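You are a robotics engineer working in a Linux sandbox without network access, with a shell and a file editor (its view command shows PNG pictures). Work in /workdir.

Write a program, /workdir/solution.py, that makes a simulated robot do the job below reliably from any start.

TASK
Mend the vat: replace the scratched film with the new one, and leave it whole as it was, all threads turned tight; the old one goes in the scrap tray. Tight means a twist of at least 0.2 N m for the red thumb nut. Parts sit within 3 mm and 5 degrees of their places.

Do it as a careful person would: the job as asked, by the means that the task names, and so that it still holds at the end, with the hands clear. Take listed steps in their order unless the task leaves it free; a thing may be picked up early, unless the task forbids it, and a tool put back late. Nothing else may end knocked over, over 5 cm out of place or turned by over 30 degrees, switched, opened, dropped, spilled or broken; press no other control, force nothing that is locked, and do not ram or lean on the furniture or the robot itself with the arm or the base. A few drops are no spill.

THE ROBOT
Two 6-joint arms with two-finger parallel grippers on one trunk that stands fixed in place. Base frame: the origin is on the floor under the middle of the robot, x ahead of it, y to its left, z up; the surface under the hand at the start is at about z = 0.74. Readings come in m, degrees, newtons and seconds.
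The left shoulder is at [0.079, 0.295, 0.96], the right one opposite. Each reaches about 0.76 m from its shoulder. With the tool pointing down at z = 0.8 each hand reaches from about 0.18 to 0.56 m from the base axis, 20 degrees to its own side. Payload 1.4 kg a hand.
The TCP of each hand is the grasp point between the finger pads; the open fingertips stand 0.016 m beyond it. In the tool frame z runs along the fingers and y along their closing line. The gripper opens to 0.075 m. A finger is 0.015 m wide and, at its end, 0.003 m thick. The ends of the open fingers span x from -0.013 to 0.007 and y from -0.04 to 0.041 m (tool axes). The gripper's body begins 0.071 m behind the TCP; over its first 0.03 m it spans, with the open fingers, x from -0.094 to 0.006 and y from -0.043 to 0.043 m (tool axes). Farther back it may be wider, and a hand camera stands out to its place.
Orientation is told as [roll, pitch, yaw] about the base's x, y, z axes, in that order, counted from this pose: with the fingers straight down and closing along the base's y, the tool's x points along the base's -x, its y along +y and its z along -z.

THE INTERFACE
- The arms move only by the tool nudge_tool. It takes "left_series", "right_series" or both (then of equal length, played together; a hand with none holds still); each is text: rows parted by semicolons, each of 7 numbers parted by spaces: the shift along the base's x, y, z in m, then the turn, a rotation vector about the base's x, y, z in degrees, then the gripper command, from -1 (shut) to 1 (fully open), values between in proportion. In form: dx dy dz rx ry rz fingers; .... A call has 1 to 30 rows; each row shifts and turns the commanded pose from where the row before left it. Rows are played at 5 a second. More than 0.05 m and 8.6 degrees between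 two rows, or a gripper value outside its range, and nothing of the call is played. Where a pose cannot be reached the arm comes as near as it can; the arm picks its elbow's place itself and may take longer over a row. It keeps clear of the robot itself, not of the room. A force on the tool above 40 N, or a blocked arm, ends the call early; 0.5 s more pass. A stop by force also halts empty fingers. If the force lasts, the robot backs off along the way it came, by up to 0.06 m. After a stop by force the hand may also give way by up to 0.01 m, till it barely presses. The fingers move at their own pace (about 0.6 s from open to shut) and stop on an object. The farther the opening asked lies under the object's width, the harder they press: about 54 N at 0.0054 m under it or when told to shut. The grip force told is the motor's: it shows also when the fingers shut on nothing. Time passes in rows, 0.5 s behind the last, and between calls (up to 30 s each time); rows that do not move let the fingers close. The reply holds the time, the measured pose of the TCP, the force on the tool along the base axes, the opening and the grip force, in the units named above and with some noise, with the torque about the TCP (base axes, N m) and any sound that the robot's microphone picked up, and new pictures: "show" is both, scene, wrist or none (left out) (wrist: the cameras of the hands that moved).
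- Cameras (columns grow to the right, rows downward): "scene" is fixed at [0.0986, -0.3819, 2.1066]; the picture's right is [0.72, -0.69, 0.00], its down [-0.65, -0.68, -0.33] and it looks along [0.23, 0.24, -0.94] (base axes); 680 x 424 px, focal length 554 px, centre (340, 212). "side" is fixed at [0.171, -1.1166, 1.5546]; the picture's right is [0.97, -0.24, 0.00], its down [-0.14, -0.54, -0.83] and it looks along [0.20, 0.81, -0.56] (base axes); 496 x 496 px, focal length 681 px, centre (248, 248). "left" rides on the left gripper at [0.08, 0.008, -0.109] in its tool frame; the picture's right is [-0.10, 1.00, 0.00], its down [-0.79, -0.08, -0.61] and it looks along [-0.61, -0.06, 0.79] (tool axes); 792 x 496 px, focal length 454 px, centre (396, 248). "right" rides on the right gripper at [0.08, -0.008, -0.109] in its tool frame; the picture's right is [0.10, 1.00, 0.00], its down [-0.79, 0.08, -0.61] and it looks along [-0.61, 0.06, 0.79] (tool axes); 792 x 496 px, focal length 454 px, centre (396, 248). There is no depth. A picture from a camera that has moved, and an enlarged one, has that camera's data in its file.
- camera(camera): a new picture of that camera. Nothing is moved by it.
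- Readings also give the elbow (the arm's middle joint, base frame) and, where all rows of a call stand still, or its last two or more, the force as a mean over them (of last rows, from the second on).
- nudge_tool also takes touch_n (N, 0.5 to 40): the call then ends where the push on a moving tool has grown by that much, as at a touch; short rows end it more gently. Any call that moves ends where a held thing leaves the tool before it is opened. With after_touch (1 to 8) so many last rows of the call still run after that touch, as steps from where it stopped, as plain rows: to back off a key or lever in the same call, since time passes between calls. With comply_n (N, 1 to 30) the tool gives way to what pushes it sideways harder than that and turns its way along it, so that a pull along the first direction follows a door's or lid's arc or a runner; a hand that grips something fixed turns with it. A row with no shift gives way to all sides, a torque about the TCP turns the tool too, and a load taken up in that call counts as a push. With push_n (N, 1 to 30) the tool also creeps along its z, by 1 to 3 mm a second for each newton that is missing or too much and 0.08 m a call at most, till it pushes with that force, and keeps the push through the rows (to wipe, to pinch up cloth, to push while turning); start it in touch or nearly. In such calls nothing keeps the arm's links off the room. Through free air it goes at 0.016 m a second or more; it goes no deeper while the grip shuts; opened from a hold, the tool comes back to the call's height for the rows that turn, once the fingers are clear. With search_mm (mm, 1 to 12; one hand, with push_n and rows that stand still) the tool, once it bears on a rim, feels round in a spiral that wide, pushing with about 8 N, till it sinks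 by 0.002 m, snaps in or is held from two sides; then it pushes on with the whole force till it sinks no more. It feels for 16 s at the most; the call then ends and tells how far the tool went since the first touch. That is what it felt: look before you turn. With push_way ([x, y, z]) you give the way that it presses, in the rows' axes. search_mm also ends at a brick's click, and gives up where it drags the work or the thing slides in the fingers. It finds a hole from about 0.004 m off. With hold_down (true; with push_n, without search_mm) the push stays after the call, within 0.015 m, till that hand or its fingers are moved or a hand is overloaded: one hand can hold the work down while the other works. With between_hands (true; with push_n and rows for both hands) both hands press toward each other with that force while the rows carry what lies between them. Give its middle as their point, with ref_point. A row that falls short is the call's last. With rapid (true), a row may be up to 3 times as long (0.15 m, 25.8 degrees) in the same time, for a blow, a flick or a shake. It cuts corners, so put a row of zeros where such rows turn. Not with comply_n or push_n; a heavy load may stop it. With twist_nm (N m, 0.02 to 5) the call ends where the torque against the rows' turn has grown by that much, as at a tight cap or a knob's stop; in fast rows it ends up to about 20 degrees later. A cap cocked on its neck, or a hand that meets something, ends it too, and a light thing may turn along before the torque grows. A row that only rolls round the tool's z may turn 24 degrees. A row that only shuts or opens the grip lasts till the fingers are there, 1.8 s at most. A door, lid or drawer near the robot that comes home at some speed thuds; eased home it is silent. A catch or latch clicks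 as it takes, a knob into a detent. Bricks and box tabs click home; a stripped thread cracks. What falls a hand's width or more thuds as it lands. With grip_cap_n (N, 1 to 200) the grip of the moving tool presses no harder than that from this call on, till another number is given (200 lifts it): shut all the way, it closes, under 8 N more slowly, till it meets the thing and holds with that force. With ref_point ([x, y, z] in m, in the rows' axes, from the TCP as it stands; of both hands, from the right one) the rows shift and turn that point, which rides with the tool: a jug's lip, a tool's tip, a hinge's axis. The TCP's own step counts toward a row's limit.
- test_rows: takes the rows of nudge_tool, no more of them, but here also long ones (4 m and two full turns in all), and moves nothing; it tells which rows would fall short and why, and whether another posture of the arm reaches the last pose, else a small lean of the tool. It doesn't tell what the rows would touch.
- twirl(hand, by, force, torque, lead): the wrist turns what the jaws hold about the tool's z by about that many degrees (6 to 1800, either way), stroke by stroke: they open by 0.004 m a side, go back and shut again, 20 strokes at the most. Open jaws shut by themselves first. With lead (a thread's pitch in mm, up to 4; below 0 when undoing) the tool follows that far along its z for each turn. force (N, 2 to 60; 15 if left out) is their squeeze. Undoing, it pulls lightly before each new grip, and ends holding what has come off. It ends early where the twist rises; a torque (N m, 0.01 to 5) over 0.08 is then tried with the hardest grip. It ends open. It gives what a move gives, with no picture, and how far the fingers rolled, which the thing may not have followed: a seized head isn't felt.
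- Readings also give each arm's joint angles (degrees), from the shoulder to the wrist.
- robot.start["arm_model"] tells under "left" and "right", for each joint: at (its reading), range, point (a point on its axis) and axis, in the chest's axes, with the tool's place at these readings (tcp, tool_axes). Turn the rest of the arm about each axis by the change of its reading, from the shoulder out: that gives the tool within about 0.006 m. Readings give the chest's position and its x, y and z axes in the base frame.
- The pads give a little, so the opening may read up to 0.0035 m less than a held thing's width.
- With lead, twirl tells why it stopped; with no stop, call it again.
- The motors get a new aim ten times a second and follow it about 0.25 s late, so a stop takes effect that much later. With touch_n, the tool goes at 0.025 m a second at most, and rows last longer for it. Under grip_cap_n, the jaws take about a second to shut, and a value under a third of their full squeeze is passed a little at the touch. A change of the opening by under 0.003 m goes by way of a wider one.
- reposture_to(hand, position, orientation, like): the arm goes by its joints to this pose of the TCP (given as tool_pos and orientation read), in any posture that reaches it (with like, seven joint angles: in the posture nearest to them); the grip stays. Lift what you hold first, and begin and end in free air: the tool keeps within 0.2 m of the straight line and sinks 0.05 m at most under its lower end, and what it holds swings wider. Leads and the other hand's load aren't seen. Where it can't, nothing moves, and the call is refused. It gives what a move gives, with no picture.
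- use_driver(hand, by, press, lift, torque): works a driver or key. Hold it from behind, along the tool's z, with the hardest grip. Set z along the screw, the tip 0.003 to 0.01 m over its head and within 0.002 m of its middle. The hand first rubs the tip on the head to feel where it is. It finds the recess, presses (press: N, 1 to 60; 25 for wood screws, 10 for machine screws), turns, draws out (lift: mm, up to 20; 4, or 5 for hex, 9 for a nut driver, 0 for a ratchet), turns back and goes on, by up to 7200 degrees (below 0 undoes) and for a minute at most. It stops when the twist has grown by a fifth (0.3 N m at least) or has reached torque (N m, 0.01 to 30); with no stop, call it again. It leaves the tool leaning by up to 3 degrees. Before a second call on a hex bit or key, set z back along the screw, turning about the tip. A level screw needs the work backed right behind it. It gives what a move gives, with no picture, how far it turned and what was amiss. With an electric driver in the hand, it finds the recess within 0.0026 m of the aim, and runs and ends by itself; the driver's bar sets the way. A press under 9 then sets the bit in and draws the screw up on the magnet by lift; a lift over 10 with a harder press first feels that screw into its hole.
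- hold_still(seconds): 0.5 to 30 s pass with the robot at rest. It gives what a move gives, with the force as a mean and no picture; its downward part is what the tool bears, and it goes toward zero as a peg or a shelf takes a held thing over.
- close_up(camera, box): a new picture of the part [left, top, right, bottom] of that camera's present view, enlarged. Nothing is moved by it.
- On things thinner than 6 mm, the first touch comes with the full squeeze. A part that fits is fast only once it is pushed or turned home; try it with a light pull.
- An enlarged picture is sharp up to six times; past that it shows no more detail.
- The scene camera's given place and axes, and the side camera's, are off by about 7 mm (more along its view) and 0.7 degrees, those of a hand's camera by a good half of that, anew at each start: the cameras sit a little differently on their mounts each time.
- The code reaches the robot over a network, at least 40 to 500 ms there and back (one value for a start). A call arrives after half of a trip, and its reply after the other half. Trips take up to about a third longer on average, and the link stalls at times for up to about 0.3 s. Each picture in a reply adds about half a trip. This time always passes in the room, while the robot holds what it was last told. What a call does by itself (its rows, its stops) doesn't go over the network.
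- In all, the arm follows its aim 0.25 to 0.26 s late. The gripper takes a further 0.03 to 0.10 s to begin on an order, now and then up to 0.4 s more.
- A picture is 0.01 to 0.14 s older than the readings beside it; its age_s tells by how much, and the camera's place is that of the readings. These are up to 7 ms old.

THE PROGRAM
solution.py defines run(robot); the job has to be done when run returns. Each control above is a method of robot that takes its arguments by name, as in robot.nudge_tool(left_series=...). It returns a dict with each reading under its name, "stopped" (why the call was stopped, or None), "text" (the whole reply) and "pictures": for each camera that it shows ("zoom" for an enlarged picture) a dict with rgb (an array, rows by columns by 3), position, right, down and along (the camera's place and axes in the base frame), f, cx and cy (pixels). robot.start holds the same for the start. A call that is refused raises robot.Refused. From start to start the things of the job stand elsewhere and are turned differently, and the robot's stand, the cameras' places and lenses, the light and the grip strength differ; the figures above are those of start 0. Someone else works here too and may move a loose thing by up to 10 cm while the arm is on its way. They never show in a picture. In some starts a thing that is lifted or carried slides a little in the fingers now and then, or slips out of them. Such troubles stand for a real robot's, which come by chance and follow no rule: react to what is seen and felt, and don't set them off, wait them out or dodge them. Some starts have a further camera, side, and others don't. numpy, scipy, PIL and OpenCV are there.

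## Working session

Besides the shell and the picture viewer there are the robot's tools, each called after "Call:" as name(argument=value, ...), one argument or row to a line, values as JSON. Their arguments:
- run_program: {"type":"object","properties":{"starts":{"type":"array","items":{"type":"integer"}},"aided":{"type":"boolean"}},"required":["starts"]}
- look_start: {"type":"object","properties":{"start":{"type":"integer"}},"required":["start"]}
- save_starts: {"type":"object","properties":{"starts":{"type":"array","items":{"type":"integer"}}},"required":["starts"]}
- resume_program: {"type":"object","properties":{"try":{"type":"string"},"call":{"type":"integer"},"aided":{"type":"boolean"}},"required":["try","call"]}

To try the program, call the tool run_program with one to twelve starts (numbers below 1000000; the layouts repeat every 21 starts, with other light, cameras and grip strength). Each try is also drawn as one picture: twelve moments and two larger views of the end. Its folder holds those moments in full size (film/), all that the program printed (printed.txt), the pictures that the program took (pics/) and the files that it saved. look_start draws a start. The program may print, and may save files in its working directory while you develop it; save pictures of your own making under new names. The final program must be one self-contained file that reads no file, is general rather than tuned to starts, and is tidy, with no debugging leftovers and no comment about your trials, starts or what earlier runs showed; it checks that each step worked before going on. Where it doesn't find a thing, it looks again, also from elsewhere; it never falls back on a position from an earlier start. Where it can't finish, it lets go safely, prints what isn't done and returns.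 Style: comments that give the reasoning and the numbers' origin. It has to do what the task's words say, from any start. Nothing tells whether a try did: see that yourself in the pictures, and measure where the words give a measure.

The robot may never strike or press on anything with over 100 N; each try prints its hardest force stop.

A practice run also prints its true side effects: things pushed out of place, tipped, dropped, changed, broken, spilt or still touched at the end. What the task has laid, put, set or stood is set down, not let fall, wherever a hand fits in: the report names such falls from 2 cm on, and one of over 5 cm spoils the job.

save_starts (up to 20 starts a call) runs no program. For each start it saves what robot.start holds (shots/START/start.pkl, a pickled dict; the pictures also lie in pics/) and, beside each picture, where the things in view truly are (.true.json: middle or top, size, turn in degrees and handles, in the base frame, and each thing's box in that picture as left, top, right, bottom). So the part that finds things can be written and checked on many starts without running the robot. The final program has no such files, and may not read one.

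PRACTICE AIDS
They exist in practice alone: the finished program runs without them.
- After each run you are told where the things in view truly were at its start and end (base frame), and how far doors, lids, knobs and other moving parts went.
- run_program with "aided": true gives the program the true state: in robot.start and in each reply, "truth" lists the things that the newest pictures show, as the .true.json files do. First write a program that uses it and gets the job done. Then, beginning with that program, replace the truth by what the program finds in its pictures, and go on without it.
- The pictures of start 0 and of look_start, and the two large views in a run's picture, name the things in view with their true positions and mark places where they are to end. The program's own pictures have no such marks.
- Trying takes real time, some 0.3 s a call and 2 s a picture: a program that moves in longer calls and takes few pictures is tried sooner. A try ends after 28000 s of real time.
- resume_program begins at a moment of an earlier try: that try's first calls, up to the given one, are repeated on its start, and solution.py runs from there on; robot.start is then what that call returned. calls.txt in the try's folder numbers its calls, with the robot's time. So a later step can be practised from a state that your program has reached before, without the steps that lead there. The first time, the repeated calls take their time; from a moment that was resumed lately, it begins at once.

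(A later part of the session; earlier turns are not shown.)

```bash
cd /workdir && cat src/a_geom.py src/b_shapes.py
```

```text
import collections
import contextlib
import functools
import itertools

import cv2
import numpy as np
from scipy.spatial.transform import Rotation

# ----------------------------------------------------------------------------
# Poses are 4 x 4 matrices; lengths are metres, named angles degrees.
# ----------------------------------------------------------------------------

MM = 0.001
DEG = np.pi / 180
norm = np.linalg.norm


def pose(axes=None, at=(0, 0, 0)):
    matrix = np.eye(4)
    if axes is not None:
        matrix[:3, :3] = axes
    matrix[:3, 3] = at
    return matrix


def shift(x=0.0, y=0.0, z=0.0):
    return pose(at=(x, y, z))


def turn(x=0.0, y=0.0, z=0.0):
    return stepped(np.array([0, 0, 0, x, y, z]) * DEG)


def stepped(step):
    """The pose made by a shift and a rotation vector (six numbers)."""
    return pose(cv2.Rodrigues(np.asarray(step[3:], float))[0], step[:3])


def rotation_vector(axes):
    return cv2.Rodrigues(np.ascontiguousarray(axes[:3, :3]))[0].ravel()


def as_step(matrix):
    return np.r_[matrix[:3, 3], rotation_vector(matrix)]


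def inverse(matrix):
    return pose(matrix[:3, :3].T, -matrix[:3, :3].T @ matrix[:3, 3])


def difference(goal, start):
    """Shift and rotation vector from one pose to another, in base axes."""
    return np.r_[goal[:3, 3] - start[:3, 3], rotation_vector(goal[:3, :3] @ start[:3, :3].T)]


def advanced(start, step):
    """The counterpart of difference()."""
    return pose(stepped(step)[:3, :3] @ start[:3, :3], start[:3, 3] + step[:3])


def apply(matrix, points):
    return np.asarray(points, float) @ matrix[:3, :3].T + matrix[:3, 3]


def from_axes(x_axis, y_axis, z_axis, at):
    return pose(Rotation.from_matrix(np.c_[x_axis, y_axis, z_axis]).as_matrix(), at)


def yaw_of(matrix):
    return np.arctan2(matrix[1, 0], matrix[0, 0]) / DEG


def tilt_of(matrix):
    return np.arccos(np.clip(matrix[2, 2], -1, 1)) / DEG


def lying(x, y, yaw=0.0, z=None):
    """A level pose, on the table unless a height is given."""
    return shift(x, y, TABLE if z is None else z) @ turn(z=yaw)


def levelled(matrix, z=None):
    return lying(matrix[0, 3], matrix[1, 3], yaw_of(matrix), z)


def slid(matrix, goal):
    """A pose moved level to where another one is, keeping its own height and tilt."""
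    return advanced(matrix, difference(goal, matrix) * (1, 1, 0, 0, 0, 1))


def raised(matrix, z):
    """A pose moved straight up to a height, unless it is higher already."""
    return shift(z=max(0.0, z - matrix[2, 3])) @ matrix


def apart(first, second):
    """The level distance between two poses."""
    return norm(first[:2, 3] - second[:2, 3])


def line(start, goal, stride, swing=7.0):
    """Poses from one to another, at most a stride and a swing (degrees) apart."""
    step = difference(goal, start)
    count = int(np.ceil(max(norm(step[:3]) / stride, norm(step[3:]) / (swing * DEG), 1e-6)))
    return [advanced(start, step * (number + 1) / count) for number in range(count)]


def lines(start, goals, stride, swing=7.0):
    return [place for ends in zip([start, *goals], goals) for place in line(*ends, stride, swing)]


def wrapped(angle, period=360.0):
    return (angle + period / 2) % period - period / 2


def ramp(value, low, high):
    return np.clip((value - low) / (high - low), 0, 1)


# ----------------------------------------------------------------------------
# Shapes. Sizes are measured in enlarged pictures. A part's origin is the middle
# of its underside, its x runs through both holes.
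# ----------------------------------------------------------------------------

TABLE = 0.74
HALF_LENGTH, HALF_WIDTH, BAR = 84.8 * MM, 59.8 * MM, 11.6 * MM
TAB_END, TAB_HALF = 117.8 * MM, 13.7 * MM
STUD_X, STUD_RADIUS, STUD_TOP, HOLE_RADIUS = 102 * MM, 3 * MM, 67 * MM, 4 * MM
PLATE, WALL, WALL_TAB, WALL_BAR, BEVEL = 10 * MM, 28 * MM, 8 * MM, 9.7 * MM, 2 * MM
NUT_RADIUS, NUT_HEIGHT, NUT_COLLAR = 13.25 * MM, 15 * MM, 4 * MM
TRAY_HALF, TRAY_HEIGHT, TRAY_FLOOR, TRAY_CORNER = (140 * MM, 85 * MM), 25 * MM, 4 * MM, 10 * MM
TIP = 15 * MM   # the fingertips stand this far beyond the TCP
PITCH = 1 * MM  # the studs are M6
THREAD = 6.0    # turns from where a nut catches to where it is tight

# How a surface looks. The sides of steel mirror the table, so they count as PLAIN
# like the wood; nothing is concluded from edges that border on UNSURE.
PLAIN, DARK, BLUE, RED, STEEL, UNSURE = range(6)


def rectangle(half_x, half_y):
    return np.array([(half_x, half_y), (-half_x, half_y), (-half_x, -half_y), (half_x, -half_y)])


def circle(radius, x=0.0, corners=20):
    angle = np.arange(corners) * 2 * np.pi / corners
    return np.c_[x + radius * np.cos(angle), radius * np.sin(angle)]


def at_height(outline, *heights):
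    return np.vstack([np.c_[outline, np.full(len(outline), z)] for z in heights])


def box_corners(low, high):
    return np.array(list(itertools.product(*zip(low, high))))


class Shape:
    """What is needed to draw a thing and to find its edges in a picture."""

    def __init__(self, height, width=0.0):
        self.height = height
        self.width = width               # where the fingers take it
        self.solids = []                 # (corners of a convex piece, look), in drawing order
        self.faces = []                  # (corners, look, 1 or -1): these show from above or from below only
        self.boxes = []                  # (low, high): where the thing hides its own edges
        self.rounds = []                 # (x, radius, bottom, top) of upright cylinders
        self.edges = np.zeros((0, 6))    # points along the edges, with their directions
        self.filling = np.zeros((0, 3))  # points between the edges, so close that no finger fits in

    def add_line(self, corners, closed=False, spacing=2.5 * MM):
        corners = np.asarray(corners, float)
        ends = np.roll(corners, -1, 0) if closed else corners[1:]
        for start, end in zip(corners, ends):
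            self.edges = np.vstack([self.edges, edge_points(start, end, spacing)])

    def add_cylinder(self, x, radius, bottom, top, look, corners=20):
        self.solids.append((at_height(circle(radius, x), bottom, top), look))
        self.rounds.append((x, radius, bottom, top))
        self.add_line(at_height(circle(radius, x, corners), top), closed=True)

    @property
    def half(self):
        return self.edges[:, :2].max(0)

    def seen_pieces(self, eye):
        return self.solids + [(corners, look) for corners, look, up in self.faces if up * (eye[2] - corners[0, 2]) > 0]

    def seen_edges(self, eye):
        """The edge points that the thing itself leaves in sight of an eye."""
        points = [self.edges]
        for x, radius, bottom, top in self.rounds:
            bearing = np.arctan2(eye[1], eye[0] - x)
            spread = np.arccos(min(1.0, radius / np.hypot(eye[0] - x, eye[1])))
            for angle in (bearing - spread, bearing + spread):
                side = [(x + radius * np.cos(angle), radius * np.sin(angle))]
                points.append(edge_points(*at_height(side, bottom, top), 1.5 * MM))
        points = np.vstack(points)
        if not self.boxes:
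            return points
        low, high = np.array(self.boxes).transpose(1, 0, 2)
        ray = (eye - points[:, :3] + 1e-9)[:, None]
        first = (low + 0.2 * MM - points[:, None, :3]) / ray
        second = (high - 0.2 * MM - points[:, None, :3]) / ray
        enters, leaves = np.minimum(first, second).max(2), np.maximum(first, second).min(2)
        return points[~(leaves > np.maximum(enters, 0)).any(1)]


def edge_points(start, end, spacing):
    length = norm(end - start)
    count = max(1, int(length / spacing))
    share = (np.arange(count)[:, None] + 0.5) / count
    return np.c_[start + share * (end - start), np.tile((end - start) / length, (count, 1))]


def frame_shape(height, tab, bar, side, top, bevel=0.0, sheet=False):
    """A rectangular frame with a holed tab at either end."""
    shape = Shape(height, bar)
    a, b = HALF_LENGTH, HALF_WIDTH
    quarter = np.array([(TAB_END, TAB_HALF), (a, TAB_HALF), (a, b)])
    half = np.vstack([quarter, quarter[::-1] * (-1, 1)])
    shape.add_line(at_height(np.vstack([half, -half]), height), closed=True)
    shape.add_line(at_height(rectangle(a, b), 0), closed=True)
    for widened, z in sorted({(0.0, 0.0), (0.0, height - bevel), (bevel, height)}):
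        shape.add_line(at_height(rectangle(a - bar + widened, b - bar + widened), z), closed=True)
    if sheet:
        shape.solids.append((at_height(rectangle(a, b), 0), PLAIN))
    tops = []
    for sign in (1, -1):
        mirror = np.array([sign, sign, 1])
        ear = np.array([(a, TAB_HALF), (TAB_END, TAB_HALF), (TAB_END, -TAB_HALF), (a, -TAB_HALF)])
        shape.add_line(at_height(ear * sign, height - tab))
        for corner, bottom in (((a, b), 0), ((a, -b), 0), (ear[1], height - tab), (ear[2], height - tab)):
            shape.add_line(at_height([corner], bottom, height) * mirror)
        for low, high, inset in (((-a, b - bar, 0), (a, b, height), (0, bevel, 0)),
                                 ((a - bar, -b, 0), (a, b, height), (bevel, 0, 0)),
                                 ((a - MM, -TAB_HALF, height - tab), (TAB_END, TAB_HALF, height), (0, 0, 0))):
            narrow = box_corners(np.add(low, inset), high) * mirror
            wide = box_corners(low, np.subtract(high, (0, 0, sum(inset)))) * mirror
            shape.solids.append((np.vstack([narrow, wide]), side))
            shape.boxes += [(corners.min(0), corners.max(0)) for corners in (narrow, wide)]
            tops.append((narrow[1::2], top))
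        hole = at_height(circle(HOLE_RADIUS, sign * STUD_X), height)
        tops.append((hole, side))
        shape.add_line(hole, closed=True)
    shape.solids += tops
    shape.filling = np.array([(x, y, high[2]) for low, high in shape.boxes[::2]
                              for x in np.arange(low[0], high[0], 5 * MM)[1:] for y in np.arange(low[1], high[1], 5 * MM)[1:]])
    return shape


def nut_shape():
    """A head on a narrow collar. The dark bore tells which way up it is."""
    shape = Shape(NUT_HEIGHT, 2 * NUT_RADIUS)
    for radius, bottom, top in ((NUT_RADIUS / 2, 0, NUT_COLLAR), (NUT_RADIUS, NUT_COLLAR, NUT_HEIGHT)):
        corners = int(radius / (0.11 * MM))
        shape.add_cylinder(0, radius, bottom, top, RED, corners)
        shape.add_line(at_height(circle(radius, 0, corners), bottom), closed=True)
        shape.boxes.append(((-0.7 * radius, -0.7 * radius, bottom), (0.7 * radius, 0.7 * radius, top)))
    for z, up in ((0, -1), (NUT_HEIGHT, 1)):
        bore = at_height(circle(STUD_RADIUS, 0, 40), z)
        shape.faces.append((bore, DARK, up))
        shape.add_line(bore, closed=True)
    return shape


@functools.cache
def studs_shape(covered):
    """What stands out of the two studs above a stack of this height."""
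    shape = Shape(STUD_TOP)
    for sign in (1, -1):
        shape.add_cylinder(sign * STUD_X, STUD_RADIUS, covered, STUD_TOP, UNSURE)
    return shape


def tray_shape():
    shape = Shape(TRAY_HEIGHT)
    arcs = circle(TRAY_CORNER, 0, 16)[np.add.outer([0, 4, 8, 12], range(5)) % 16]
    outline = (rectangle(*np.subtract(TRAY_HALF, TRAY_CORNER))[:, None] + arcs).reshape(-1, 2)
    shape.solids.append((at_height(outline, 0, TRAY_HEIGHT), RED))
    for z in (0, TRAY_HEIGHT):
        shape.add_line(at_height(outline, z), closed=True)
    half = np.subtract(TRAY_HALF, 3 * MM)
    shape.boxes.append(((*-half, 0), (*half, TRAY_HEIGHT)))
    return shape


# A finger's cross sections in the tool frame, from the tip back, in mm:
# z, x of the edge that faces the camera, x of the sloping edge, inner face, outer face.
FINGER = np.array([(15, 6.3, -4.5, 0, 2.6), (1, 6.5, -17.1, 0, 5.1), (-12.1, 6.6, -29, 0.8, 7.5),
                   (-49.9, 6.6, -63.3, 3.2, 23.4), (-59, 6.6, -70, 3.2, 23.7)]) * MM


def hand_shape(opening):
    """The fingers and the gripper's body, in the tool frame."""
    shape = Shape(0)
    for sign in (1, -1):
        cuts = np.array([[(x, sign * (opening / 2 + y), z) for x in (front, back) for y in (inner, outer)]
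                         for z, front, back, inner, outer in FINGER])
        shape.solids += [(np.vstack(pair), DARK) for pair in zip(cuts, cuts[1:])]
        shape.add_line(cuts[:-1, 1], spacing=MM)
        shape.add_line(cuts[:-1, 2], spacing=MM)
        shape.add_line(cuts[0, [1, 0, 2]], spacing=0.4 * MM)
    reach = opening / 2 + 0.026
    shape.solids.append((box_corners((-0.094, -reach, -0.1), (0.008, reach, -0.058)), UNSURE))
    shape.solids.append((box_corners((-0.094, -0.046, -0.1), (0.008, 0.046, -0.068)), UNSURE))
    return shape


def hand_touches(points, opening):
    """Whether any of these points (tool frame) lies in the fingers or near the rest of the hand."""
    x, y, z = points[:, 0], abs(points[:, 1]), points[:, 2]
    front, back, inner, outer = (np.interp(-z, -FINGER[:, 0], FINGER[:, column]) for column in (1, 2, 3, 4))
    gap = 2 * MM
    fingers = ((-0.06 < z) & (z < TIP) & (back - gap < x) & (x < front + gap)
               & (inner - gap < y - opening / 2) & (y - opening / 2 < outer + gap))
    body = (-0.13 < z) & (z < -0.053) & (-0.1 < x) & (x < 0.012) & (y < 0.05)
    camera = (-0.15 < z) & (z < -0.088) & (0 < x) & (x < 0.108) & (y < 0.038)
    wrist = (-0.22 < z) & (z < -0.13) & (-0.11 < x) & (x < 0.02) & (y < 0.065)
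    return bool((fingers | body | camera | wrist).any())


SHAPES = {
    "base": frame_shape(PLATE, PLATE, BAR, DARK, DARK),
    "old film": frame_shape(PLATE, PLATE, BAR, PLAIN, STEEL, sheet=True),  # worn milky
    "new film": frame_shape(PLATE, PLATE, BAR, PLAIN, STEEL),
    "ring": frame_shape(PLATE, PLATE, BAR, BLUE, BLUE),
    "wall": frame_shape(WALL, WALL_TAB, WALL_BAR, DARK, DARK, BEVEL),
    "left nut": nut_shape(),
    "right nut": nut_shape(),
    "tray": tray_shape(),
}
NUTS = ("left nut", "right nut")
WEIGHTS = {"base": 2.1, "old film": 1.3, "new film": 1.3, "ring": 0.9, "wall": 2.15, **dict.fromkeys(NUTS, 0.1)}  # N

# Where each part sits on the base, whose x points to the robot's right.
SEATS = {
    "base": shift(),
    "old film": shift(z=PLATE),
    "new film": shift(z=PLATE),
    "ring": shift(z=2 * PLATE),
    "wall": shift(z=3 * PLATE),
    "left nut": shift(-STUD_X, 0, 3 * PLATE + WALL),
    "right nut": shift(STUD_X, 0, 3 * PLATE + WALL),
}
```

```bash
cd /workdir && cat src/c_vision.py src/f_eyes.py
```

```text
# ----------------------------------------------------------------------------
# Vision. A scene is a list of (shape, pose) from the bottom up, which is the order
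# in which things cover each other for a camera above them.
# ----------------------------------------------------------------------------

class Camera:
    """A pinhole camera whose pose has the picture's right, down and view as its axes."""

    def __init__(self, place, focal, centre, size):
        self.place, self.focal, self.centre, self.size = place, focal, np.asarray(centre, float), size

    def pixels(self, points):
        local = apply(inverse(self.place), points)
        return local[..., :2] / np.maximum(local[..., 2:], MM) * self.focal + self.centre

    def on_level(self, pixels, z):
        """Where the rays through these pixels meet the level z."""
        flat = (np.asarray(pixels, float) - self.centre) / self.focal
        rays = np.concatenate([flat, np.ones_like(flat[..., :1])], -1) @ self.place[:3, :3].T
        return self.place[:3, 3] + rays * (z - self.place[2, 3]) / rays[..., 2:]

    def draw(self, scene, scale=1):
        """A picture of the scene in which a pixel holds 8 * (number in the scene) + look."""
        canvas = np.zeros((self.size[1] * scale, self.size[0] * scale), np.uint8)
        to_camera, near = inverse(self.place), 10 * MM
        for number, (shape, place) in enumerate(scene, 1):
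            for corners, look in shape.seen_pieces(apply(inverse(place), self.place[:3, 3])):
                local = apply(to_camera @ place, corners)
                front, behind = local[local[:, 2] > near], local[local[:, 2] <= near]
                if not len(front):
                    continue
                cuts = [a + (b - a) * (near - a[2]) / (b[2] - a[2]) for a in front for b in behind]
                local = np.vstack([front, *cuts])
                outline = (local[:, :2] / local[:, 2:] * self.focal + self.centre + 0.5) * scale - 0.5
                hull = cv2.convexHull(np.round(outline * 8).astype(np.int32))
                cv2.fillConvexPoly(canvas, hull, 8 * number + look, shift=3)
        return canvas

    def from_above(self, middle, half, grain):
        """The camera turned to look straight down on a square round a point."""
        eye = self.place[:3, 3]
        side = int(2 * half / grain) | 1
        centre = side // 2 + np.array([eye[0] - middle[0], middle[1] - eye[1]]) / grain
        return Camera(pose(np.diag([1.0, -1.0, -1.0]), eye), (eye[2] - middle[2]) / grain, centre, (side, side))


class Picture(Camera):
    """A picture, with how much each pixel resembles each look."""

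    WOOD = np.array([5.07, 4.91, 4.58], np.float32)  # log(colour + 8) of the table in neutral light

    def __init__(self, data):
        height, width = data["rgb"].shape[:2]
        place = from_axes(data["right"], data["down"], data["along"], data["position"])
        super().__init__(place, float(data["f"]), (data["cx"] - 0.5, data["cy"] - 0.5), (width, height))
        self.colour = cv2.GaussianBlur(np.asarray(data["rgb"], np.float32), (0, 0), 0.7)
        logs = np.log(self.colour + 8)
        # The table serves as a grey card against the camera's brightness and colour cast.
        sparse = logs[::4, ::4].reshape(-1, 3)
        red, green, blue = sparse.T
        wood = (blue - red < -0.33) & (abs(red - green - 0.2) < 0.14) & (green > 4.35)
        if wood.mean() > 0.03:
            logs += self.WOOD - np.median(sparse[wood], 0)
        red, green, blue = np.moveaxis(logs, 2, 0)
        is_blue = ramp(blue - red, 0.1, 0.5)
        is_red = ramp(red - green - 0.6 * abs(green - blue), 0.12, 0.42)  # by hue, which glare leaves as it is
        is_dark = ramp(self.WOOD[0] - red, 0.1, 0.9) * (1 - is_blue)
        is_steel = (ramp(blue - red, -0.42, -0.15) * ramp(blue - self.WOOD[2], -0.4, 0)
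                    + ramp(blue - self.WOOD[2], -0.1, 0.7)) / 2 * (1 - is_blue)
        self.looks = np.dstack([is_dark, is_blue, is_red, is_steel])
        # Shade or glare may hide a look, yet across an edge the dark side stays the darker, the blue one the bluer.
        self.tones = self.looks.copy()
        self.tones[..., :2] += 0.7 * np.dstack([-red, blue - red])
        self.wood = ((abs(blue - red + 0.55) < 0.22) & (abs(red - green - 0.18) < 0.11)
                     & (red > self.WOOD[0] - 0.55))

    def covers(self, pixels, border=2):
        return ((pixels >= border) & (pixels <= np.subtract(self.size, 1 + border))).all(-1)


def sample(image, pixels, how=cv2.INTER_LINEAR):
    grid = pixels.astype(np.float32).reshape(len(pixels), -1, 2)
    values = cv2.remap(image, grid, None, how, borderMode=cv2.BORDER_REPLICATE)
    return values.reshape(pixels.shape[:-1] + image.shape[2:])


class Fit:
    """A pose found in a picture. Support is the share of the expected edges that are
    there; spread is the covariance of a step in the thing's own axes."""

    def __init__(self, place, support=0.0, count=0, spread=None):
        self.place, self.support, self.count = place, support, count
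        self.spread = np.eye(6) if spread is None else spread

    @property
    def merit(self):
        return self.support * self.count / (self.count + 30)


def moved(scene, group, place):
    """The scene with a group of its things moved as one, the first of them to a pose."""
    motion = place @ inverse(scene[group[0]][1])
    return [(shape, motion @ old if index in group else old) for index, (shape, old) in enumerate(scene)]


def expected_edges(picture, scene, group):
    """Edge points of the group that should show: places, pixels, normals, looks on both sides."""
    labels = picture.draw(scene, 2)
    found = []
    for index in group:
        shape, place = scene[index]
        edges = shape.seen_edges(apply(inverse(place), picture.place[:3, 3]))
        points = apply(place, edges[:, :3])
        pixels = picture.pixels(points)
        along = picture.pixels(apply(place, edges[:, :3] + 0.1 * MM * edges[:, 3:])) - pixels
        normals = along[:, ::-1] * (-1, 1) / (norm(along, axis=1, keepdims=True) + 1e-9)
        beside = pixels[:, None] + np.array([-2.2, -1.0, 1.0, 2.2])[:, None] * normals[:, None]
        owners, looks = np.divmod(sample(labels, beside * 2 + 0.5, cv2.INTER_NEAREST), 8)
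        # A border belongs to the upper of the two things that meet there.
        usable = ((owners[:, 1:3].max(1) == index + 1) & (looks != UNSURE).all(1) & picture.covers(pixels, 4)
                  & (looks[:, 0] == looks[:, 1]) & (looks[:, 2] == looks[:, 3]) & looks.any(1))
        found.append((points[usable], pixels[usable], normals[usable], looks[usable, 1:3]))
    above = labels // 8 > max(group) + 1
    return [np.concatenate(column) for column in zip(*found)] + [above.astype(np.uint8)]


def edge_candidates(picture, pixels, normals, looks, covered, reach):
    """Along each normal: the offsets of colour steps, and how well each suits the two looks."""
    offsets = np.arange(-reach - 2, reach + 2.1, 0.5)
    across = pixels[:, None] + offsets[:, None] * normals[:, None]
    band = across[:, :, None] + np.array([-1.5, 0, 1.5])[:, None] * (normals[:, ::-1] * (1, -1))[:, None, None]
    colour = sample(picture.colour, band).mean(2)
    change = colour[:, 2:] - colour[:, :-2]
    slope = norm(change, axis=2)
    before, here, after = slope[:, 2:-4], slope[:, 3:-3], slope[:, 4:-2]
    hidden = sample(covered, across * 2 + 0.5, cv2.INTER_NEAREST) > 0
    peaks = (here > before) & (here >= after) & picture.covers(across[:, 4:-4]) & ~hidden[:, 8:] & ~hidden[:, :-8]
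    exact = offsets[4:-4] + peaks * 0.25 * (before - after) / np.minimum(before - 2 * here + after, -1e-6)
    sharp = ramp(norm(change / (colour[:, 1:-1] + 25), axis=2)[:, 3:-3], 0.025, 0.11)
    wanted = np.eye(5)[looks[:, 1], 1:] - np.eye(5)[looks[:, 0], 1:]
    likeness = (sample(picture.tones, band).mean(2) * wanted[:, None]).sum(2)
    suits = ramp(likeness[:, 8:] - likeness[:, :-8], 0.05, 0.35)
    if reach <= 2:  # close by, any step counts by half at a crease, and at steel, which may mirror any colour
        suits = np.maximum(suits, 0.5 * ((looks[:, 0] == looks[:, 1]) | (looks == STEEL).any(1))[:, None])
    return exact, peaks * sharp * suits


def refine(picture, scene, group, slack, reaches=(12, 7, 4, 2, 2)):
    """Move a group of things till their edges lie on the picture's. Slack is the covariance
    of a step, in the first thing's axes, from where the scene has them."""
    place = prior = scene[group[0]][1]
    stiffness = np.linalg.inv(slack)
    for reach in reaches:
        points, pixels, normals, looks, covered = expected_edges(picture, moved(scene, group, place), group)
        telling = looks[:, 0] != looks[:, 1]
        if telling.sum() < 8:
            return Fit(place)
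        offsets, strength = edge_candidates(picture, pixels, normals, looks, covered, reach)
        own = apply(inverse(place), points)
        rows = np.arange(len(own))
        for width in np.maximum(reach * np.array([0.7, 0.6, 0.5, 0.4]), 0.8):
            in_camera = inverse(picture.place) @ place
            local = apply(in_camera, own)
            gone = ((picture.pixels(apply(place, own)) - pixels) * normals).sum(1)
            weights = strength * np.exp(-0.5 * ((offsets - gone[:, None]) / width) ** 2)
            best = weights.argmax(1)
            misses, weights = offsets[rows, best] - gone, weights[rows, best]
            pull = np.c_[normals, -(normals * local[:, :2]).sum(1) / local[:, 2]] * picture.focal / local[:, 2:]
            pull = pull @ in_camera[:3, :3]
            slopes = np.c_[pull, np.cross(own, pull)]
            weighted = slopes.T * weights / (2 * width) ** 2
            spread = np.linalg.inv(weighted @ slopes + stiffness)
            place = place @ stepped(spread @ (weighted @ misses + stiffness @ as_step(inverse(place) @ prior)))
    return Fit(place, weights[telling].mean(), telling.sum(), spread)


def search(picture, scene, group, distance, turns, keep=3):
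    """Likely poses of a group within some distance and turns of where the scene has it.
    The picture is redrawn as seen from above, where a shift on the table is a plain shift."""
    grain = 2 * MM
    place = scene[group[0]][1]
    things = [scene[index] for index in group]
    corners = np.vstack([apply(at, solid) for shape, at in things for solid, _ in shape.solids])
    middle = np.r_[place[:2, 3], corners[:, 2].mean()]
    size = norm(corners - middle, axis=1).max() + np.ptp(corners[:, 2])
    plan = picture.from_above(middle, size + distance, grain)
    grid = np.dstack(np.meshgrid(*map(np.arange, plan.size)))
    pixels = picture.pixels(plan.on_level(grid, middle[2]))
    covered = cv2.dilate(picture.draw(scene[max(group) + 1:]), np.ones((7, 7)))
    clear = (picture.covers(pixels) & (sample(covered, pixels, cv2.INTER_NEAREST) == 0)).astype(np.float32)
    looks = sample(picture.looks, pixels) * clear[..., None]
    around = cv2.GaussianBlur(looks, (0, 0), 6) / (cv2.GaussianBlur(clear, (0, 0), 6)[..., None] + 1e-3)
    contrast = (looks - around) * clear[..., None]
    stencil = picture.from_above(middle, size, grain)
    found = []
    for angle in turns:
        turned = advanced(place, np.array([0, 0, 0, 0, 0, angle * DEG]))
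        drawn = stencil.draw(moved(things, range(len(things)), turned)) % 8
        scores = cv2.matchTemplate(contrast, np.eye(8, dtype=np.float32)[drawn, 1:5], cv2.TM_CCORR)
        for _ in range(2):
            _, score, _, (column, row) = cv2.minMaxLoc(scores)
            cv2.circle(scores, (column, row), 6, float(scores.min()), -1)
            half = len(scores) // 2
            found.append((score, shift((column - half) * grain, (half - row) * grain) @ turned))
    return [candidate for _, candidate in sorted(found, key=lambda item: -item[0])[:keep]]


def scatter(across, up, tilt, yaw):
    """The usual size of a step, from mm and degrees."""
    return np.array([across * MM, across * MM, up * MM, tilt * DEG, tilt * DEG, yaw * DEG])


def slack_of(*sizes):
    return np.diag(scatter(*sizes) ** 2)


def find(picture, scene, group, slack, distance, turns=(0,), keep=3):
    fits = [refine(picture, moved(scene, group, place), group, slack)
            for place in search(picture, scene, group, distance, turns, keep)]
    return max(fits, key=lambda fit: fit.merit)


# ----------------------------------------------------------------------------
# Looking: the scene camera tells roughly where things are, the hand cameras exactly.
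# ----------------------------------------------------------------------------

FOUND = 0.45     # a right pose has 0.5 to 0.85 of its edges in the picture, a wrong one about 0.3
EXPECTED = 0.27  # less will do just where a thing was thought: if it is gone, 0.2 at most show there
FAR_REACHES = (24, 15, 9, 5, 3, 2, 2)

# In a partial view, height and tilt trade off against position. So a thing that is known to
# lie flat is held to that firmly: all points of an edge err alike, and would outvote it.
FLAT = slack_of(10, 0.15, 0.04, 4)
ANY_WAY = slack_of(15, 20, 12, 10)

# Views of the vat for measuring an arm: fingertips short of it and over the table, swing, lean.
VIEWS = ((0.09, 0.145, 0, 20), (0.05, 0.10, 65, 5), (0.09, 0.11, 0, 30), (0.05, 0.10, -65, 5))


def best_of(fits):
    return max(fits, key=lambda fit: fit.merit)


def tumbles(name):
    """The ways in which a thing may have come to rest after a fall, over a spot of the table."""
    if name in NUTS:
        ways = [turn(), turn(x=180), *(turn(z=yaw) @ turn(y=90) for yaw in range(0, 360, 30))]
        return [shift(z=NUT_RADIUS) @ way @ shift(z=-NUT_HEIGHT / 2) for way in ways]
    return [shift()] + [shift(z=0.03) @ turn(roll, pitch) for roll in (0, 15, -15, 30, -30) for pitch in (0, 13, -13)]


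class Eyes:
    """Keeps the bench up to date from pictures."""

    def __init__(self, robot, bench):
        self.robot, self.bench = robot, bench
        self.first = Picture(robot.start["pictures"]["scene"])

    # --- By the scene camera

    def overview(self):
        return Picture(self.robot.camera(camera="scene")["pictures"]["scene"])

    def survey(self, *names):
        """With the arms out of the way, check where these things are, and seek those that are gone."""
        for name in names:
            withdraw(*self.bench.arms)
            if name in self.bench.places and self.confirm(name, self.bench.places[name]):
                continue
            if not any(self.confirm(name, place) for place in self.candidates(name)):
                self.seek_by_hand(name)

    def confirm(self, name, place):
        """Whether an enlarged scene picture shows a thing at about this pose."""
        reach = SHAPES[name].half + 0.03
        pixels = self.first.pixels(apply(place, box_corners((*-reach, 0), (*reach, 0.06))))
        box = np.clip([pixels.min(0), pixels.max(0)], 0, self.first.size).astype(int)
        if (box[1] - box[0]).min() < 16:
            return False
        picture = Picture(self.robot.close_up(camera="scene", box=box.ravel().tolist())["pictures"]["zoom"])
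        # The camera's distance is told only roughly, so the fit may slide along the view, and is then put back.
        slack = slack_of(15, 3 if name in NUTS else 15, 0.7, 5)
        fit = best_of(find(picture, *self.bench.scene(name, place), slack, 0.02, [yaw], keep=1)
                      for yaw in turns_of(name, 4, 4))
        middle = fit.place[:3, 3] + (0, 0, SHAPES[name].height)
        fit.place[:3, 3] += picture.on_level(picture.pixels(middle), place[2, 3] + SHAPES[name].height) - middle
        log('   dz', round((middle[2] - place[2, 3] - SHAPES[name].height) * 1000))
        log('confirm', self.robot.n, name, round(fit.merit, 2), fit.count, fit.place[:3, 3] * 1000, round(yaw_of(fit.place), 1), round(tilt_of(fit.place), 1))
        if fit.merit > FOUND:
            self.bench.note(name, slid(place, fit.place))
        return fit.merit > FOUND

    def candidates(self, name):
        """The three likeliest poses of a thing that lies flat anywhere on the table."""
        picture, places = self.overview(), self.bench.places
        yaw = yaw_of(places.get(name, places.get("base", turn(z=-90))))
        scene, group = self.without_twin(name, lying(0.45, 0.05, yaw))
        fits = [refine(picture, moved(scene, group, place), group, slack_of(15, 0.1, 0.1, 8), (7, 4, 2, 2))
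                for place in search(picture, scene, group, 0.45, turns_of(name, 90), 10)]
        found = [levelled(fit.place) for fit in sorted(fits, key=lambda fit: -fit.merit)]
        return [place for i, place in enumerate(found) if all(apart(place, better) > 0.015 for better in found[:i])][:3]

    def without_twin(self, name, place):
        """A scene for seeking a thing, in which what could be taken for it is masked out."""
        company = self.bench.company(name)
        with self.bench.supposing(name, place):
            twins = [other for other in self.bench.places if other not in company
                     and (other.split()[-1] == name.split()[-1] or (name in NUTS and other == "tray"))]
            return [(SHAPES[part], self.bench.places[part]) for part in company + twins], list(range(len(company)))

    # --- By the hands' cameras

    def look_at(self, arm, place, short, height, swing, lean):
        """A picture of a place from about this view, as far as reach and clutter allow."""
        for share, nearer in itertools.product((1, 0.5), (0, 0.02, -0.02, 0.04, -0.04, 0.07, -0.07, 0.1, 0.15, 0.2)):
            spot = (lying(*place[:2, 3], arm.bearing(place)) @ shift(-nearer) @ turn(z=share * swing)
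                    @ tool_at((-short, 0, height), 0, lean))
            if (self.bench.allows(arm, [spot], OPEN, np.zeros((0, 3)))
                    and arm.can_follow(arm.route(shift(-8 * MM) @ spot, 25))):
                arm.travel(spot, OPEN)
                return arm.look()
        raise Trouble(f"the {arm.side} hand gets no view of {place[:2, 3].round(2)}")

    def glance(self, name):
        """Measure a thing with the nearer hand's camera. Gives the picture."""
        place = self.bench.places[name]
        arm, other = sorted(self.bench.arms, key=lambda arm: arm.distance(place))
        other.withdraw()
        picture = self.look_at(arm, place, 0.12, 0.16, 0, 10)
        self.see(picture, name)
        return picture

    def seek_by_hand(self, name):
        """Look for a thing where it was last, where the scene camera suggests, and then all over the table."""
        last = self.bench.places.get(name)
        spots = self.candidates(name)
        if last is not None:
            spots = [spot for spot in spots[:1] if apart(spot, last) < 0.1] + [levelled(last)] + spots
        spots += [lying(x, y, yaw_of(spots[0])) for x in (0.3, 0.45, 0.6) for y in (0.4, 0.2, 0, -0.2, -0.4)]
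        for spot in spots:
            arm, other = sorted(self.bench.arms, key=lambda arm: abs(arm.distance(spot) - 0.4))
            other.withdraw()
            with contextlib.suppress(Trouble):
                self.bench.note(name, self.inspect(arm, name, spot))
                return
        raise Trouble(f"the {name} is nowhere to be seen")

    def inspect(self, arm, name, spot):
        """Find a thing that lies any way up near a spot: roughly from high up, then from two sides."""
        def tumbled(picture, around, distance, most):
            fits = [find(picture, *self.without_twin(name, levelled(around) @ way), ANY_WAY, distance,
                         turns_of(name, most), keep=2) for way in tumbles(name)]
            return sorted((fit for fit in fits if -0.02 < lowest(name, fit.place) - TABLE < 0.08),
                          key=lambda fit: -fit.merit * min(1, fit.count / 150))

        rough = tumbled(self.look_at(arm, spot, 0.04, 0.19, 0, 5), spot, 0.12, 60)
        log('rough', self.robot.n, name, [(round(f.merit, 2), f.count, (f.place[:3, 3] * 1000).round(), round(tilt_of(f.place))) for f in rough[:1]])
        if not rough or rough[0].merit < EXPECTED:
            raise Lost(name)
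        pictures = [self.look_at(arm, rough[0].place, 0.03, 0.1 if name in NUTS else 0.15, swing, 8) for swing in (35, -35)]
        pairs = [(fit, refine(second, *self.bench.scene(name, fit.place), 4 * fit.spread + slack_of(1, 1, 0.3, 0.3)))
                 for first, second in (pictures, pictures[::-1]) for fit in tumbled(first, rough[0].place, 0.04, 10)[:5]]
        fit = best_of([Fit(spot)] + [Fit(then.place, (fit.support + then.support) / 2, (fit.count + then.count) / 2)
                                     for fit, then in pairs])
        log('inspect', self.robot.n, name, round(fit.merit, 2), fit.count, fit.place[:3, 3] * 1000, round(yaw_of(fit.place)), round(tilt_of(fit.place)))
        snap(pictures[1], *self.bench.scene(name, fit.place), fit.place, self.robot.n, 'inspect ' + name)
        if fit.merit < FOUND:
            raise Lost(name)
        if tilt_of(fit.place) > (12 if name in NUTS else 1.5):
            return fit.place
        return levelled(fit.place, None if fit.place[2, 3] < TABLE + 3 * MM else fit.place[2, 3])

    def see(self, picture, name):
        """Measure a thing in a hand camera's picture. Tells how far it was from where it was thought."""
        name = self.bench.company(name)[0]
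        place = self.bench.places[name]
        flat = tilt_of(place) < 0.1
        scene, group = self.bench.scene(name, place)
        slack = FLAT if flat else slack_of(5, 1, 0.5, 3)
        fit = best_of([refine(picture, scene, group, slack, FAR_REACHES[1:]), find(picture, scene, group, slack, 0.025, keep=2)])
        if fit.merit < FOUND:  # glare, or perhaps the arm errs by more than usual here
            loose = refine(picture, moved(scene, group, fit.place), group, slack_of(5, 3, 0.7, 2), FAR_REACHES[1:])
            log('   loose', round(fit.merit, 2), round(loose.merit, 2), difference(loose.place, fit.place) * U6)
            if loose.merit > fit.merit + 0.15:
                # The hand is to go where it sees a loose thing; the vat's height is known better than that.
                fit, flat = loose, flat and (name == "base" or loose.merit < FOUND)
        log('see', self.robot.n, name, round(fit.merit, 2), fit.count, difference(fit.place, place) * U6)
        snap(picture, scene, group, fit.place, self.robot.n, name)
        if fit.merit < (EXPECTED if apart(fit.place, place) < 8 * MM else FOUND):
            raise Lost(name)
        self.bench.note(name, slid(place, fit.place) if flat else fit.place)
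        return apart(fit.place, place)

    def see_part(self, picture, name, place, slack):
        """Measure one part of the stack by itself."""
        with self.bench.apart_from_stack(name):
            scene, group = self.bench.scene(name, place)
        fit = best_of(refine(picture, scene, group, slack, FAR_REACHES[first:]) for first in (0, 3))
        log('part', self.robot.n, name, round(fit.merit, 2), fit.count, as_step(inverse(place) @ fit.place) * U6)
        snap(picture, scene, group, fit.place, self.robot.n, name + ' part')
        if fit.merit < EXPECTED:
            raise Lost(name)
        return fit.place

    def see_load(self, arm):
        """Measure how the carried thing sits in the fingers, as it may have slid. Gives the picture."""
        picture = arm.look()

        def fitted(load, slack, reaches):
            return refine(picture, *self.bench.scene(arm.held, arm.place @ load), slack, reaches)

        slack = slack_of(2, 0.5, 0.2, 0.1) if arm.held in NUTS else slack_of(3, 1, 2, 1.5)
        kept = best_of(fitted(arm.load, slack, FAR_REACHES[first:]) for first in (1, 3))
        slips = [fitted(shift(along) @ turn(y=swing) @ arm.load, slack_of(4, 3, 5, 1.5), FAR_REACHES)
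                 for along in (0, 7 * MM, -7 * MM) for swing in (0, 7, -7, 16, -16)]
        # Seen edge-on a frame has so few edges that it fits almost anywhere.
        slipped = best_of([kept] + [fit for fit in slips if fit.count > 0.7 * kept.count])
        fit = slipped if slipped.merit > max(FOUND, kept.merit + 0.1) else kept
        log('load', self.robot.n, arm.held, round(kept.merit, 2), round(slipped.merit, 2), fit.count, as_step(inverse(arm.place @ arm.load) @ fit.place) * U6)
        snap(picture, *self.bench.scene(arm.held, arm.place @ arm.load), fit.place, self.robot.n, arm.held + ' load')
        if fit.merit > EXPECTED:
            arm.load = inverse(arm.place) @ fit.place
        self.bench.note(arm.held, arm.place @ arm.load)
        return picture

    def calibrate(self, arm, level):
        """Fit an arm's errors so that the vat stays put in views from several sides, and lies
        where the scene camera has it. Level says that it is known to stand flat on the table."""
        self.survey("base")
        vat, views = levelled(self.bench.places["base"]), []
        for view in VIEWS:
            picture = self.look_at(arm, vat, *view)
            arm.measure_mount(picture)
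            # At first the arm may err by centimetres in height and by degrees in tilt.
            doubts = [] if views else [shift(z=0.02), shift(z=-0.02), turn(x=6), turn(x=-6), turn(y=6), turn(y=-6)]
            fit = best_of(find(picture, *self.bench.scene("base", vat @ doubt), slack_of(20, 20, 6, 6), 0.07, (-6, 0, 6))
                          for doubt in (shift(), *doubts))
            log('view', self.robot.n, round(fit.merit, 2), fit.count, difference(fit.place, vat) * U6)
            snap(picture, *self.bench.scene("base", vat), fit.place, self.robot.n, 'view')
            if fit.merit < FOUND:
                raise Trouble("the vat is not where it was")
            views.append((arm.angles, inverse(picture.place) @ fit.place))
            misfit = arm.fit_errors([(angles, arm.mount @ seen) for angles, seen in views], vat,
                                    scatter(1, 0.2, 0.1, 0.4) if level else scatter(1, 4, 3, 0.4))
        seen = arm.place @ arm.mount @ views[-1][1]
        log('calib', arm.side, round(misfit, 1), 'tilt', round(tilt_of(seen), 1), arm.errors[:12] / DEG, arm.errors[12:18] * U6, arm.errors[18:] * 1000)
        self.survey("base")
        if misfit > 3 or apart(self.bench.places["base"], vat) > 5 * MM:
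            raise Trouble("the vat moved while it was being measured")
        # With one end up on a frame the vat would tilt by 2.4 degrees at least.
        self.bench.note("base", levelled(seen) if tilt_of(seen) < 1.5 else seen)
```

```bash
cd /workdir && cat src/e_bench.py
```

```text
# ----------------------------------------------------------------------------
# The bench: where the things are, where there is room, and how a thing can be moved.
# ----------------------------------------------------------------------------

CELL = 4 * MM
GRID = np.stack(np.meshgrid(np.arange(0.05, 0.95, CELL), np.arange(-0.65, 0.65, CELL), TABLE), -1)[:, :, 0]
CLEARANCE = 14 * MM  # a carried thing passes this far over the others; the arm sags by a few mm
PLAY = 14 * MM       # open fingers are this much wider than what they take
ROBOT_EDGE = (0.2, 0.42)  # x and |y| of the plate that bears the arms, plus 20 mm; it hangs low over the table
LEANS = (-32, 38)         # beyond these the gripper's body or its camera meets the table

# A nut is taken by its head alone, so that the fingers clear the tab as they turn.
# The lean gives some 45 mm more reach.
NUT_LEAN = 12
NUT_GRIP = tool_at((0, 0, NUT_COLLAR), 0, NUT_LEAN)


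def tab_grip(arm):
    """How an arm holds the vat still: by the wall's tab, leaning well away from the other hand."""
    return turn(z=90 - 90 * arm.outward) @ tool_at((-107 * MM, 0, WALL - 9.5 * MM), 0, 35)


def bar_grips(name, firm):
    """The ways to pinch a frame's bar, each with its drawback. The firm ones are at the middle of a long
    bar, nearest to the frame's weight; a short bar is taken beside the stud, leaning away from it."""
    shape = SHAPES[name]
    depth = 15 * MM if name == "wall" else 6.5 * MM
    for side, flip in itertools.product((1, -1), (1, -1)):
        long_bar = 0, (0, side * (HALF_WIDTH - shape.width / 2)), 90 - 90 * flip, (0, 15, 30)
        short_bar = 3, (side * (HALF_LENGTH - shape.width / 2), -flip * 30 * MM), 90 * flip, (25, 37)
        for drawback, spot, yaw, leans in [long_bar] if firm else [long_bar, short_bar]:
            for lean in leans:
                z = shape.height - depth + 4 * MM * np.sin(lean * DEG)
                yield drawback + lean / 20, tool_at((*spot, z), yaw, lean)


def lowest(name, place):
    return apply(place, SHAPES[name].edges[:, :3])[:, 2].min()


def righted(load):
    """How a held nut is turned when the hand leans so as to bring it most nearly upright."""
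    return pose(min((tool_at((0, 0, 0), 0, lean) @ load for lean in range(*LEANS)), key=tilt_of)[:3, :3])


def nut_grips(arm, place, leans):
    """The ways to pinch a loose nut across its head, the best first. The leans are for an upright nut;
    one that has toppled is taken at one end of the hand's range, to be set down at the other."""
    head = apply(place, (0, 0, (NUT_COLLAR + NUT_HEIGHT) / 2))
    if tilt_of(place) < 20:
        return [inverse(place) @ tool_at((*head[:2], place[2, 3] + NUT_COLLAR), arm.bearing(place) + swing, lean)
                for lean in leans for swing in sorted(range(-105, 106, 15), key=abs)]
    head[2] = max(head[2], lowest(NUTS[0], place) + 8 * MM)
    along = np.arctan2(place[1, 2], place[0, 2]) / DEG
    yaws = (along, along + 180) if tilt_of(place) < 160 else arm.bearing(place) + np.array([0, 45, -45, 90, -90])
    grips = [inverse(place) @ tool_at(head, yaw, lean) @ shift(z=2 * MM) for lean in (*LEANS, 25, -20, 12, 0) for yaw in yaws]
    return sorted(grips, key=lambda grip: round(tilt_of(righted(inverse(grip))), -1))


def backed_off(tool, distance):
    """A tool pose moved up as steeply as its open fingers allow."""
    up = np.array([0, 0, 1]) - tool[2, 1] * tool[:3, 1]
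    return shift(*(distance * up / norm(up))) @ tool


def turns_of(name, most, step=10):
    """The turns worth trying for a thing: a nut is the same all round."""
    return [0] if name in NUTS else list(range(-most, most + 1, step))


def cells(points):
    return (np.asarray(points)[..., :2] - GRID[0, 0, :2]) / CELL


def footprint(name):
    """Points that cover a thing's outline and inside, in its own frame."""
    x, y = np.meshgrid(*(np.linspace(-half, half, int(half / (7 * MM)) * 2 + 1) for half in SHAPES[name].half))
    solid = (abs(x) < HALF_LENGTH + 5 * MM) | (abs(y) < TAB_HALF + 3 * MM)
    return np.c_[x[solid], y[solid], np.zeros(solid.sum())]


def drawn_out(name, place):
    """A thing's pose moved ahead till it is clear of the robot's plate."""
    points = apply(place, footprint(name))
    return shift(ROBOT_EDGE[0] - points[abs(points[:, 1]) < ROBOT_EDGE[1], 0].min(initial=ROBOT_EDGE[0])) @ place


class Bench:
    """What is known of the things on the table."""

    def __init__(self, arms):
        self.arms = arms
        self.places = {}
        self.stack = ["base", "old film", "ring", "wall", *NUTS]  # what is on the studs
        self.undone = dict.fromkeys(NUTS, 0.0)                    # turns short of tight
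        self.table = self.clutter = None                          # masks on the GRID
        self.obstacles = None                                     # points all through the clutter
        self.reserved = None                                      # a pose kept free for the wall
        self.mishaps = collections.deque(maxlen=6)                # where the hands were at the last troubles

    def company(self, name):
        """The things that move as one with this."""
        return self.stack if name in self.stack else [name]

    def sitting(self, name):
        """A part's pose on the base, with a nut as high as it is undone."""
        return SEATS[name] @ shift(z=np.clip(self.undone.get(name, 0), 0, THREAD) * PITCH)

    def note(self, name, place):
        if name in self.stack:
            self.places.update({part: place @ inverse(self.sitting(name)) @ self.sitting(part) for part in self.stack})
        else:
            self.places[name] = place

    @contextlib.contextmanager
    def supposing(self, name, place):
        before, self.places = self.places, dict(self.places)
        self.note(name, place)
        try:
            yield
        finally:
            self.places = before

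    @contextlib.contextmanager
    def apart_from_stack(self, *names):
        before, self.stack = self.stack, [part for part in self.stack if part not in names]
        try:
            yield
        finally:
            self.stack = before

    def seat(self, name):
        return self.places["base"] @ SEATS[name]

    def take_off(self, name):
        self.stack = [part for part in self.stack if part != name]

    def put_on(self, name):
        self.stack = [*self.stack, name]
        self.note("base", self.places["base"])

    @property
    def stack_height(self):
        return sum(SHAPES[part].height for part in self.stack if part not in NUTS)

    @property
    def vat_handle(self):
        """The part by which the vat can be lifted as it now is, or None."""
        if self.stack == ["base"]:
            return "base"
        return None if any(self.undone.values()) else "wall"

    def is_next_on_stack(self, name):
        """Whether a part that counts as loose lies on its seat, as it may after a fall."""
        return (name in SEATS and name not in self.stack and abs(SEATS[name][2, 3] - self.stack_height) < MM
                and norm((self.places[name] - self.seat(name))[:3, 3]) < 6 * MM and tilt_of(self.places[name]) < 2)

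    def things(self, without=()):
        """Names, shapes and poses from the bottom up, with the bare ends of the studs."""
        found = [(0 if name == "tray" else place[2, 3], name, SHAPES[name], place)
                 for name, place in self.places.items() if name not in without]
        if "base" in self.places and "base" not in without:
            base, covered = self.places["base"], self.stack_height
            found.append((base[2, 3] + covered - 8 * MM, "studs", studs_shape(covered), base))
        return [thing[1:] for thing in sorted(found, key=lambda thing: thing[0])]

    def scene(self, name, place):
        """All things and both hands as a scene with one thing at a pose, and its company as the group."""
        with self.supposing(name, place):
            things = self.things()
        hands = [(hand_shape(arm.opening), arm.place) for arm in self.arms]
        names = [thing[0] for thing in things]
        return [thing[1:] for thing in things] + hands, [names.index(part) for part in self.company(name)]

    def points(self, without=()):
        return np.vstack([apply(place, points) for _, shape, place in self.things(without)
                          for points in (shape.edges[:, :3], shape.filling)])

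    def cover(self, mask, shape, places, value):
        outline = np.vstack([cells(apply(place, shape.edges[:, :3])) for place in places])
        cv2.fillConvexPoly(mask, cv2.convexHull(np.round(outline).astype(np.int32)), value)

    def chart(self, pictures):
        """Map the table top and the clutter on it from scene pictures with the arms at different places."""
        wood, known, marked, red, pale = (np.zeros(GRID.shape[:2], np.uint8) for _ in range(5))
        for picture in pictures:
            pixels = picture.pixels(GRID)
            looks = sample(picture.looks, pixels)
            wood |= (sample(picture.wood.astype(np.uint8), pixels) > 0) & picture.covers(pixels)
            known |= sample(picture.draw([thing[1:] for thing in self.things()]), pixels) > 0
            marked |= looks[..., :3].max(2) > 0.6
            red |= looks[..., 2] > 0.9
            pale |= looks[..., 3] > 0.15
        for _, shape, place in self.things():
            self.cover(known, shape, [place], 1)
        _, patches, sizes, _ = cv2.connectedComponentsWithStats(
            cv2.morphologyEx(cv2.dilate(red, np.ones((5, 5))) | wood | known, cv2.MORPH_OPEN, np.ones((11, 11))))
        largest = cv2.findNonZero((patches == 1 + sizes[1:, cv2.CC_STAT_AREA].argmax()).astype(np.uint8))
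        self.table = cv2.fillConvexPoly(np.zeros_like(wood), cv2.convexHull(largest), 1)
        strange = cv2.erode(self.table & ~known, np.ones((7, 7))) & ~wood & (GRID[..., 0] > ROBOT_EDGE[0])
        self.table[(abs(GRID[..., :2]) < ROBOT_EDGE).all(2)] = 0
        count, patches = cv2.connectedComponents(cv2.morphologyEx(strange, cv2.MORPH_OPEN, np.ones((4, 4))))
        # A patch with nothing dark or coloured in it is only glare. The largest pale one is the leaflet on its stand.
        real = [patches == number for number in range(1, count) if marked[patches == number].mean() > 0.02]
        paper = max([0.008 / CELL ** 2] + [pale[patch].sum() for patch in real])
        heights = np.zeros(patches.shape)
        for patch in real:
            if GRID[patch][:, 0].min() < ROBOT_EDGE[0] + 3 * CELL:  # the robot itself, or the floor in front of it
                self.table[patch] = 0
            else:
                heights[patch] = 0.27 if pale[patch].sum() == paper else 0.08
            log('patch', round(patch.sum() * CELL ** 2, 3), heights[patch].max())
        self.clutter = (heights > 0).astype(np.uint8)
        feet, tops = GRID[::3, ::3][heights[::3, ::3] > 0], heights[::3, ::3][heights[::3, ::3] > 0]
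        self.obstacles = np.vstack([feet + np.outer(tops, (0, 0, share)) for share in np.linspace(0.2, 1, 5)])

    def room(self, name, places):
        """How far a thing at each of these poses would be from all others and from the table's edge."""
        free = self.table & ~self.clutter
        for other, shape, place in self.things(self.company(name)):
            self.cover(free, shape, [place, drawn_out(other, place)] if other == "new film" else [place], 0)
        if name in NUTS and self.reserved is not None:
            self.cover(free, SHAPES["wall"], [self.reserved], 0)
        distance = cv2.distanceTransform(free, cv2.DIST_L2, 5) * CELL
        own = footprint(name)
        return np.array([sample(distance, cells(apply(place, own))).min() for place in places])

    def lies_apart(self, name, room):
        """Whether a thing lies flat on the table with this much room round it."""
        place = self.places[name]
        return (name not in self.stack and tilt_of(place) < 1 and place[2, 3] < TABLE + 2 * MM
                and self.room(name, [place])[0] > room)

    def free_spots(self, name, yaws, drawback):
        """Poses on the bare table for a thing, the best first; elbow room counts in their favour."""
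        spots = [lying(x, y, yaw) for x in np.arange(0.24, 0.66, 0.015) for y in np.arange(-0.48, 0.52, 0.015)
                 for yaw in yaws]
        ranked = [(drawback(spot) + 4 * max(0, 0.045 - room), spot)
                  for spot, room in zip(spots, self.room(name, spots)) if room > 0.014]
        return [spot for _, spot in sorted(ranked, key=lambda item: item[0])]

    def way(self, name, start, target):
        """The poses by which a thing rises from a start, and those by which it then gets over
        a target. It is carried no higher than needed, so that it would not fall far."""
        points = self.points(self.company(name))
        out = drawn_out(name, start)
        places, height = [drawn_out(name, place) for place in (out, *line(out, target, 0.03, 15))], 0.0
        for place in places:
            under = (abs(apply(inverse(levelled(place)), points)[:, :2]) < SHAPES[name].half + 0.025).all(1)
            below = place[2, 3] - lowest(name, place) + (SEATS[name][2, 3] if name in self.stack else 0)
            height = max(height, points[under, 2].max(initial=TABLE) + below + CLEARANCE)
        height += 4 * DEG * SHAPES[name].half[0]  # it may droop in the fingers
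        up, *across = (shift(z=height - place[2, 3]) @ place for place in places)
        return [shift(z=8 * MM) @ start, shift(z=8 * MM) @ out, raised(up, start[2, 3] + 8 * MM)], across

    def crosses_clutter(self, name, places):
        return any(sample(self.clutter, cells(apply(place, footprint(name)))).any() for place in places)

    def allows(self, arm, path, opening, points):
        """Whether an arm reaches these tool poses, clear of the things, the clutter and the table."""
        outline = np.array([(x, y, z) for x, z in ((-0.094, -0.06), (0.1, -0.092)) for y in (-0.04, 0.04)])
        points = np.vstack([points, self.obstacles])
        for place in path:
            if apply(place, outline)[:, 2].min() < TABLE + 8 * MM or hand_touches(apply(inverse(place), points), opening):
                return False
        return arm.gets_through(*path)

    def setbacks(self, *tools):
        """How often a hand has lately come to grief at or over one of these poses."""
        steps = [difference(tool, mishap) for tool in tools for mishap in self.mishaps]
        return sum(norm(step[:2]) < 0.015 and norm(step[3:]) < 10 * DEG for step in steps)

    def plan(self, name, targets, firm, arms=None):
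        """The best arm, grip and target for taking a frame to one of these poses, or None."""
        start, options = self.places[name], []
        for number, target in enumerate(targets):
            for arm, (drawback, grip) in itertools.product(arms or self.arms, bar_grips(name, firm)):
                ends = [start @ grip, target @ grip]
                stretch = max(arm.distance(end @ WRIST) for end in ends)
                roll = max(abs(wrapped(yaw_of(end @ DOWN) - arm.bearing(end @ WRIST))) for end in ends)
                if stretch < 0.59 and roll < 125:
                    setbacks = self.setbacks(*ends)
                    if setbacks < 2:
                        options.append((drawback + 3 * stretch + roll / 200 + number / 10 + 2 * setbacks, arm, grip, number))
        points, ways = self.points(self.company(name)), {}
        for _, arm, grip, number in sorted(options, key=lambda option: option[0]):
            target = targets[number]
            if number not in ways:
                rise, across = self.way(name, start, target)
                barred = self.crosses_clutter(name, across[1:])
                ways[number] = [] if barred else [start, rise[-1], *across[::-3][::-1], target]
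            path = [place @ grip for place in ways[number]]
            if (path and self.allows(arm, path, SHAPES[name].width + PLAY, points)
                    and arm.can_follow(arm.route(shift(-6 * MM) @ path[0], 40) + path)):
                return arm, grip, target
        return None

    def tray_spots(self):
        """Poses for the old film in the tray, where it has 19 mm to spare all round: in the middle, or nearer."""
        tray = levelled(self.places["tray"], TABLE + TRAY_FLOOR)
        return [shift(-nearer) @ tray @ turn(z=yaw) for nearer in (0, 8 * MM) for yaw in (0, 180)]
```

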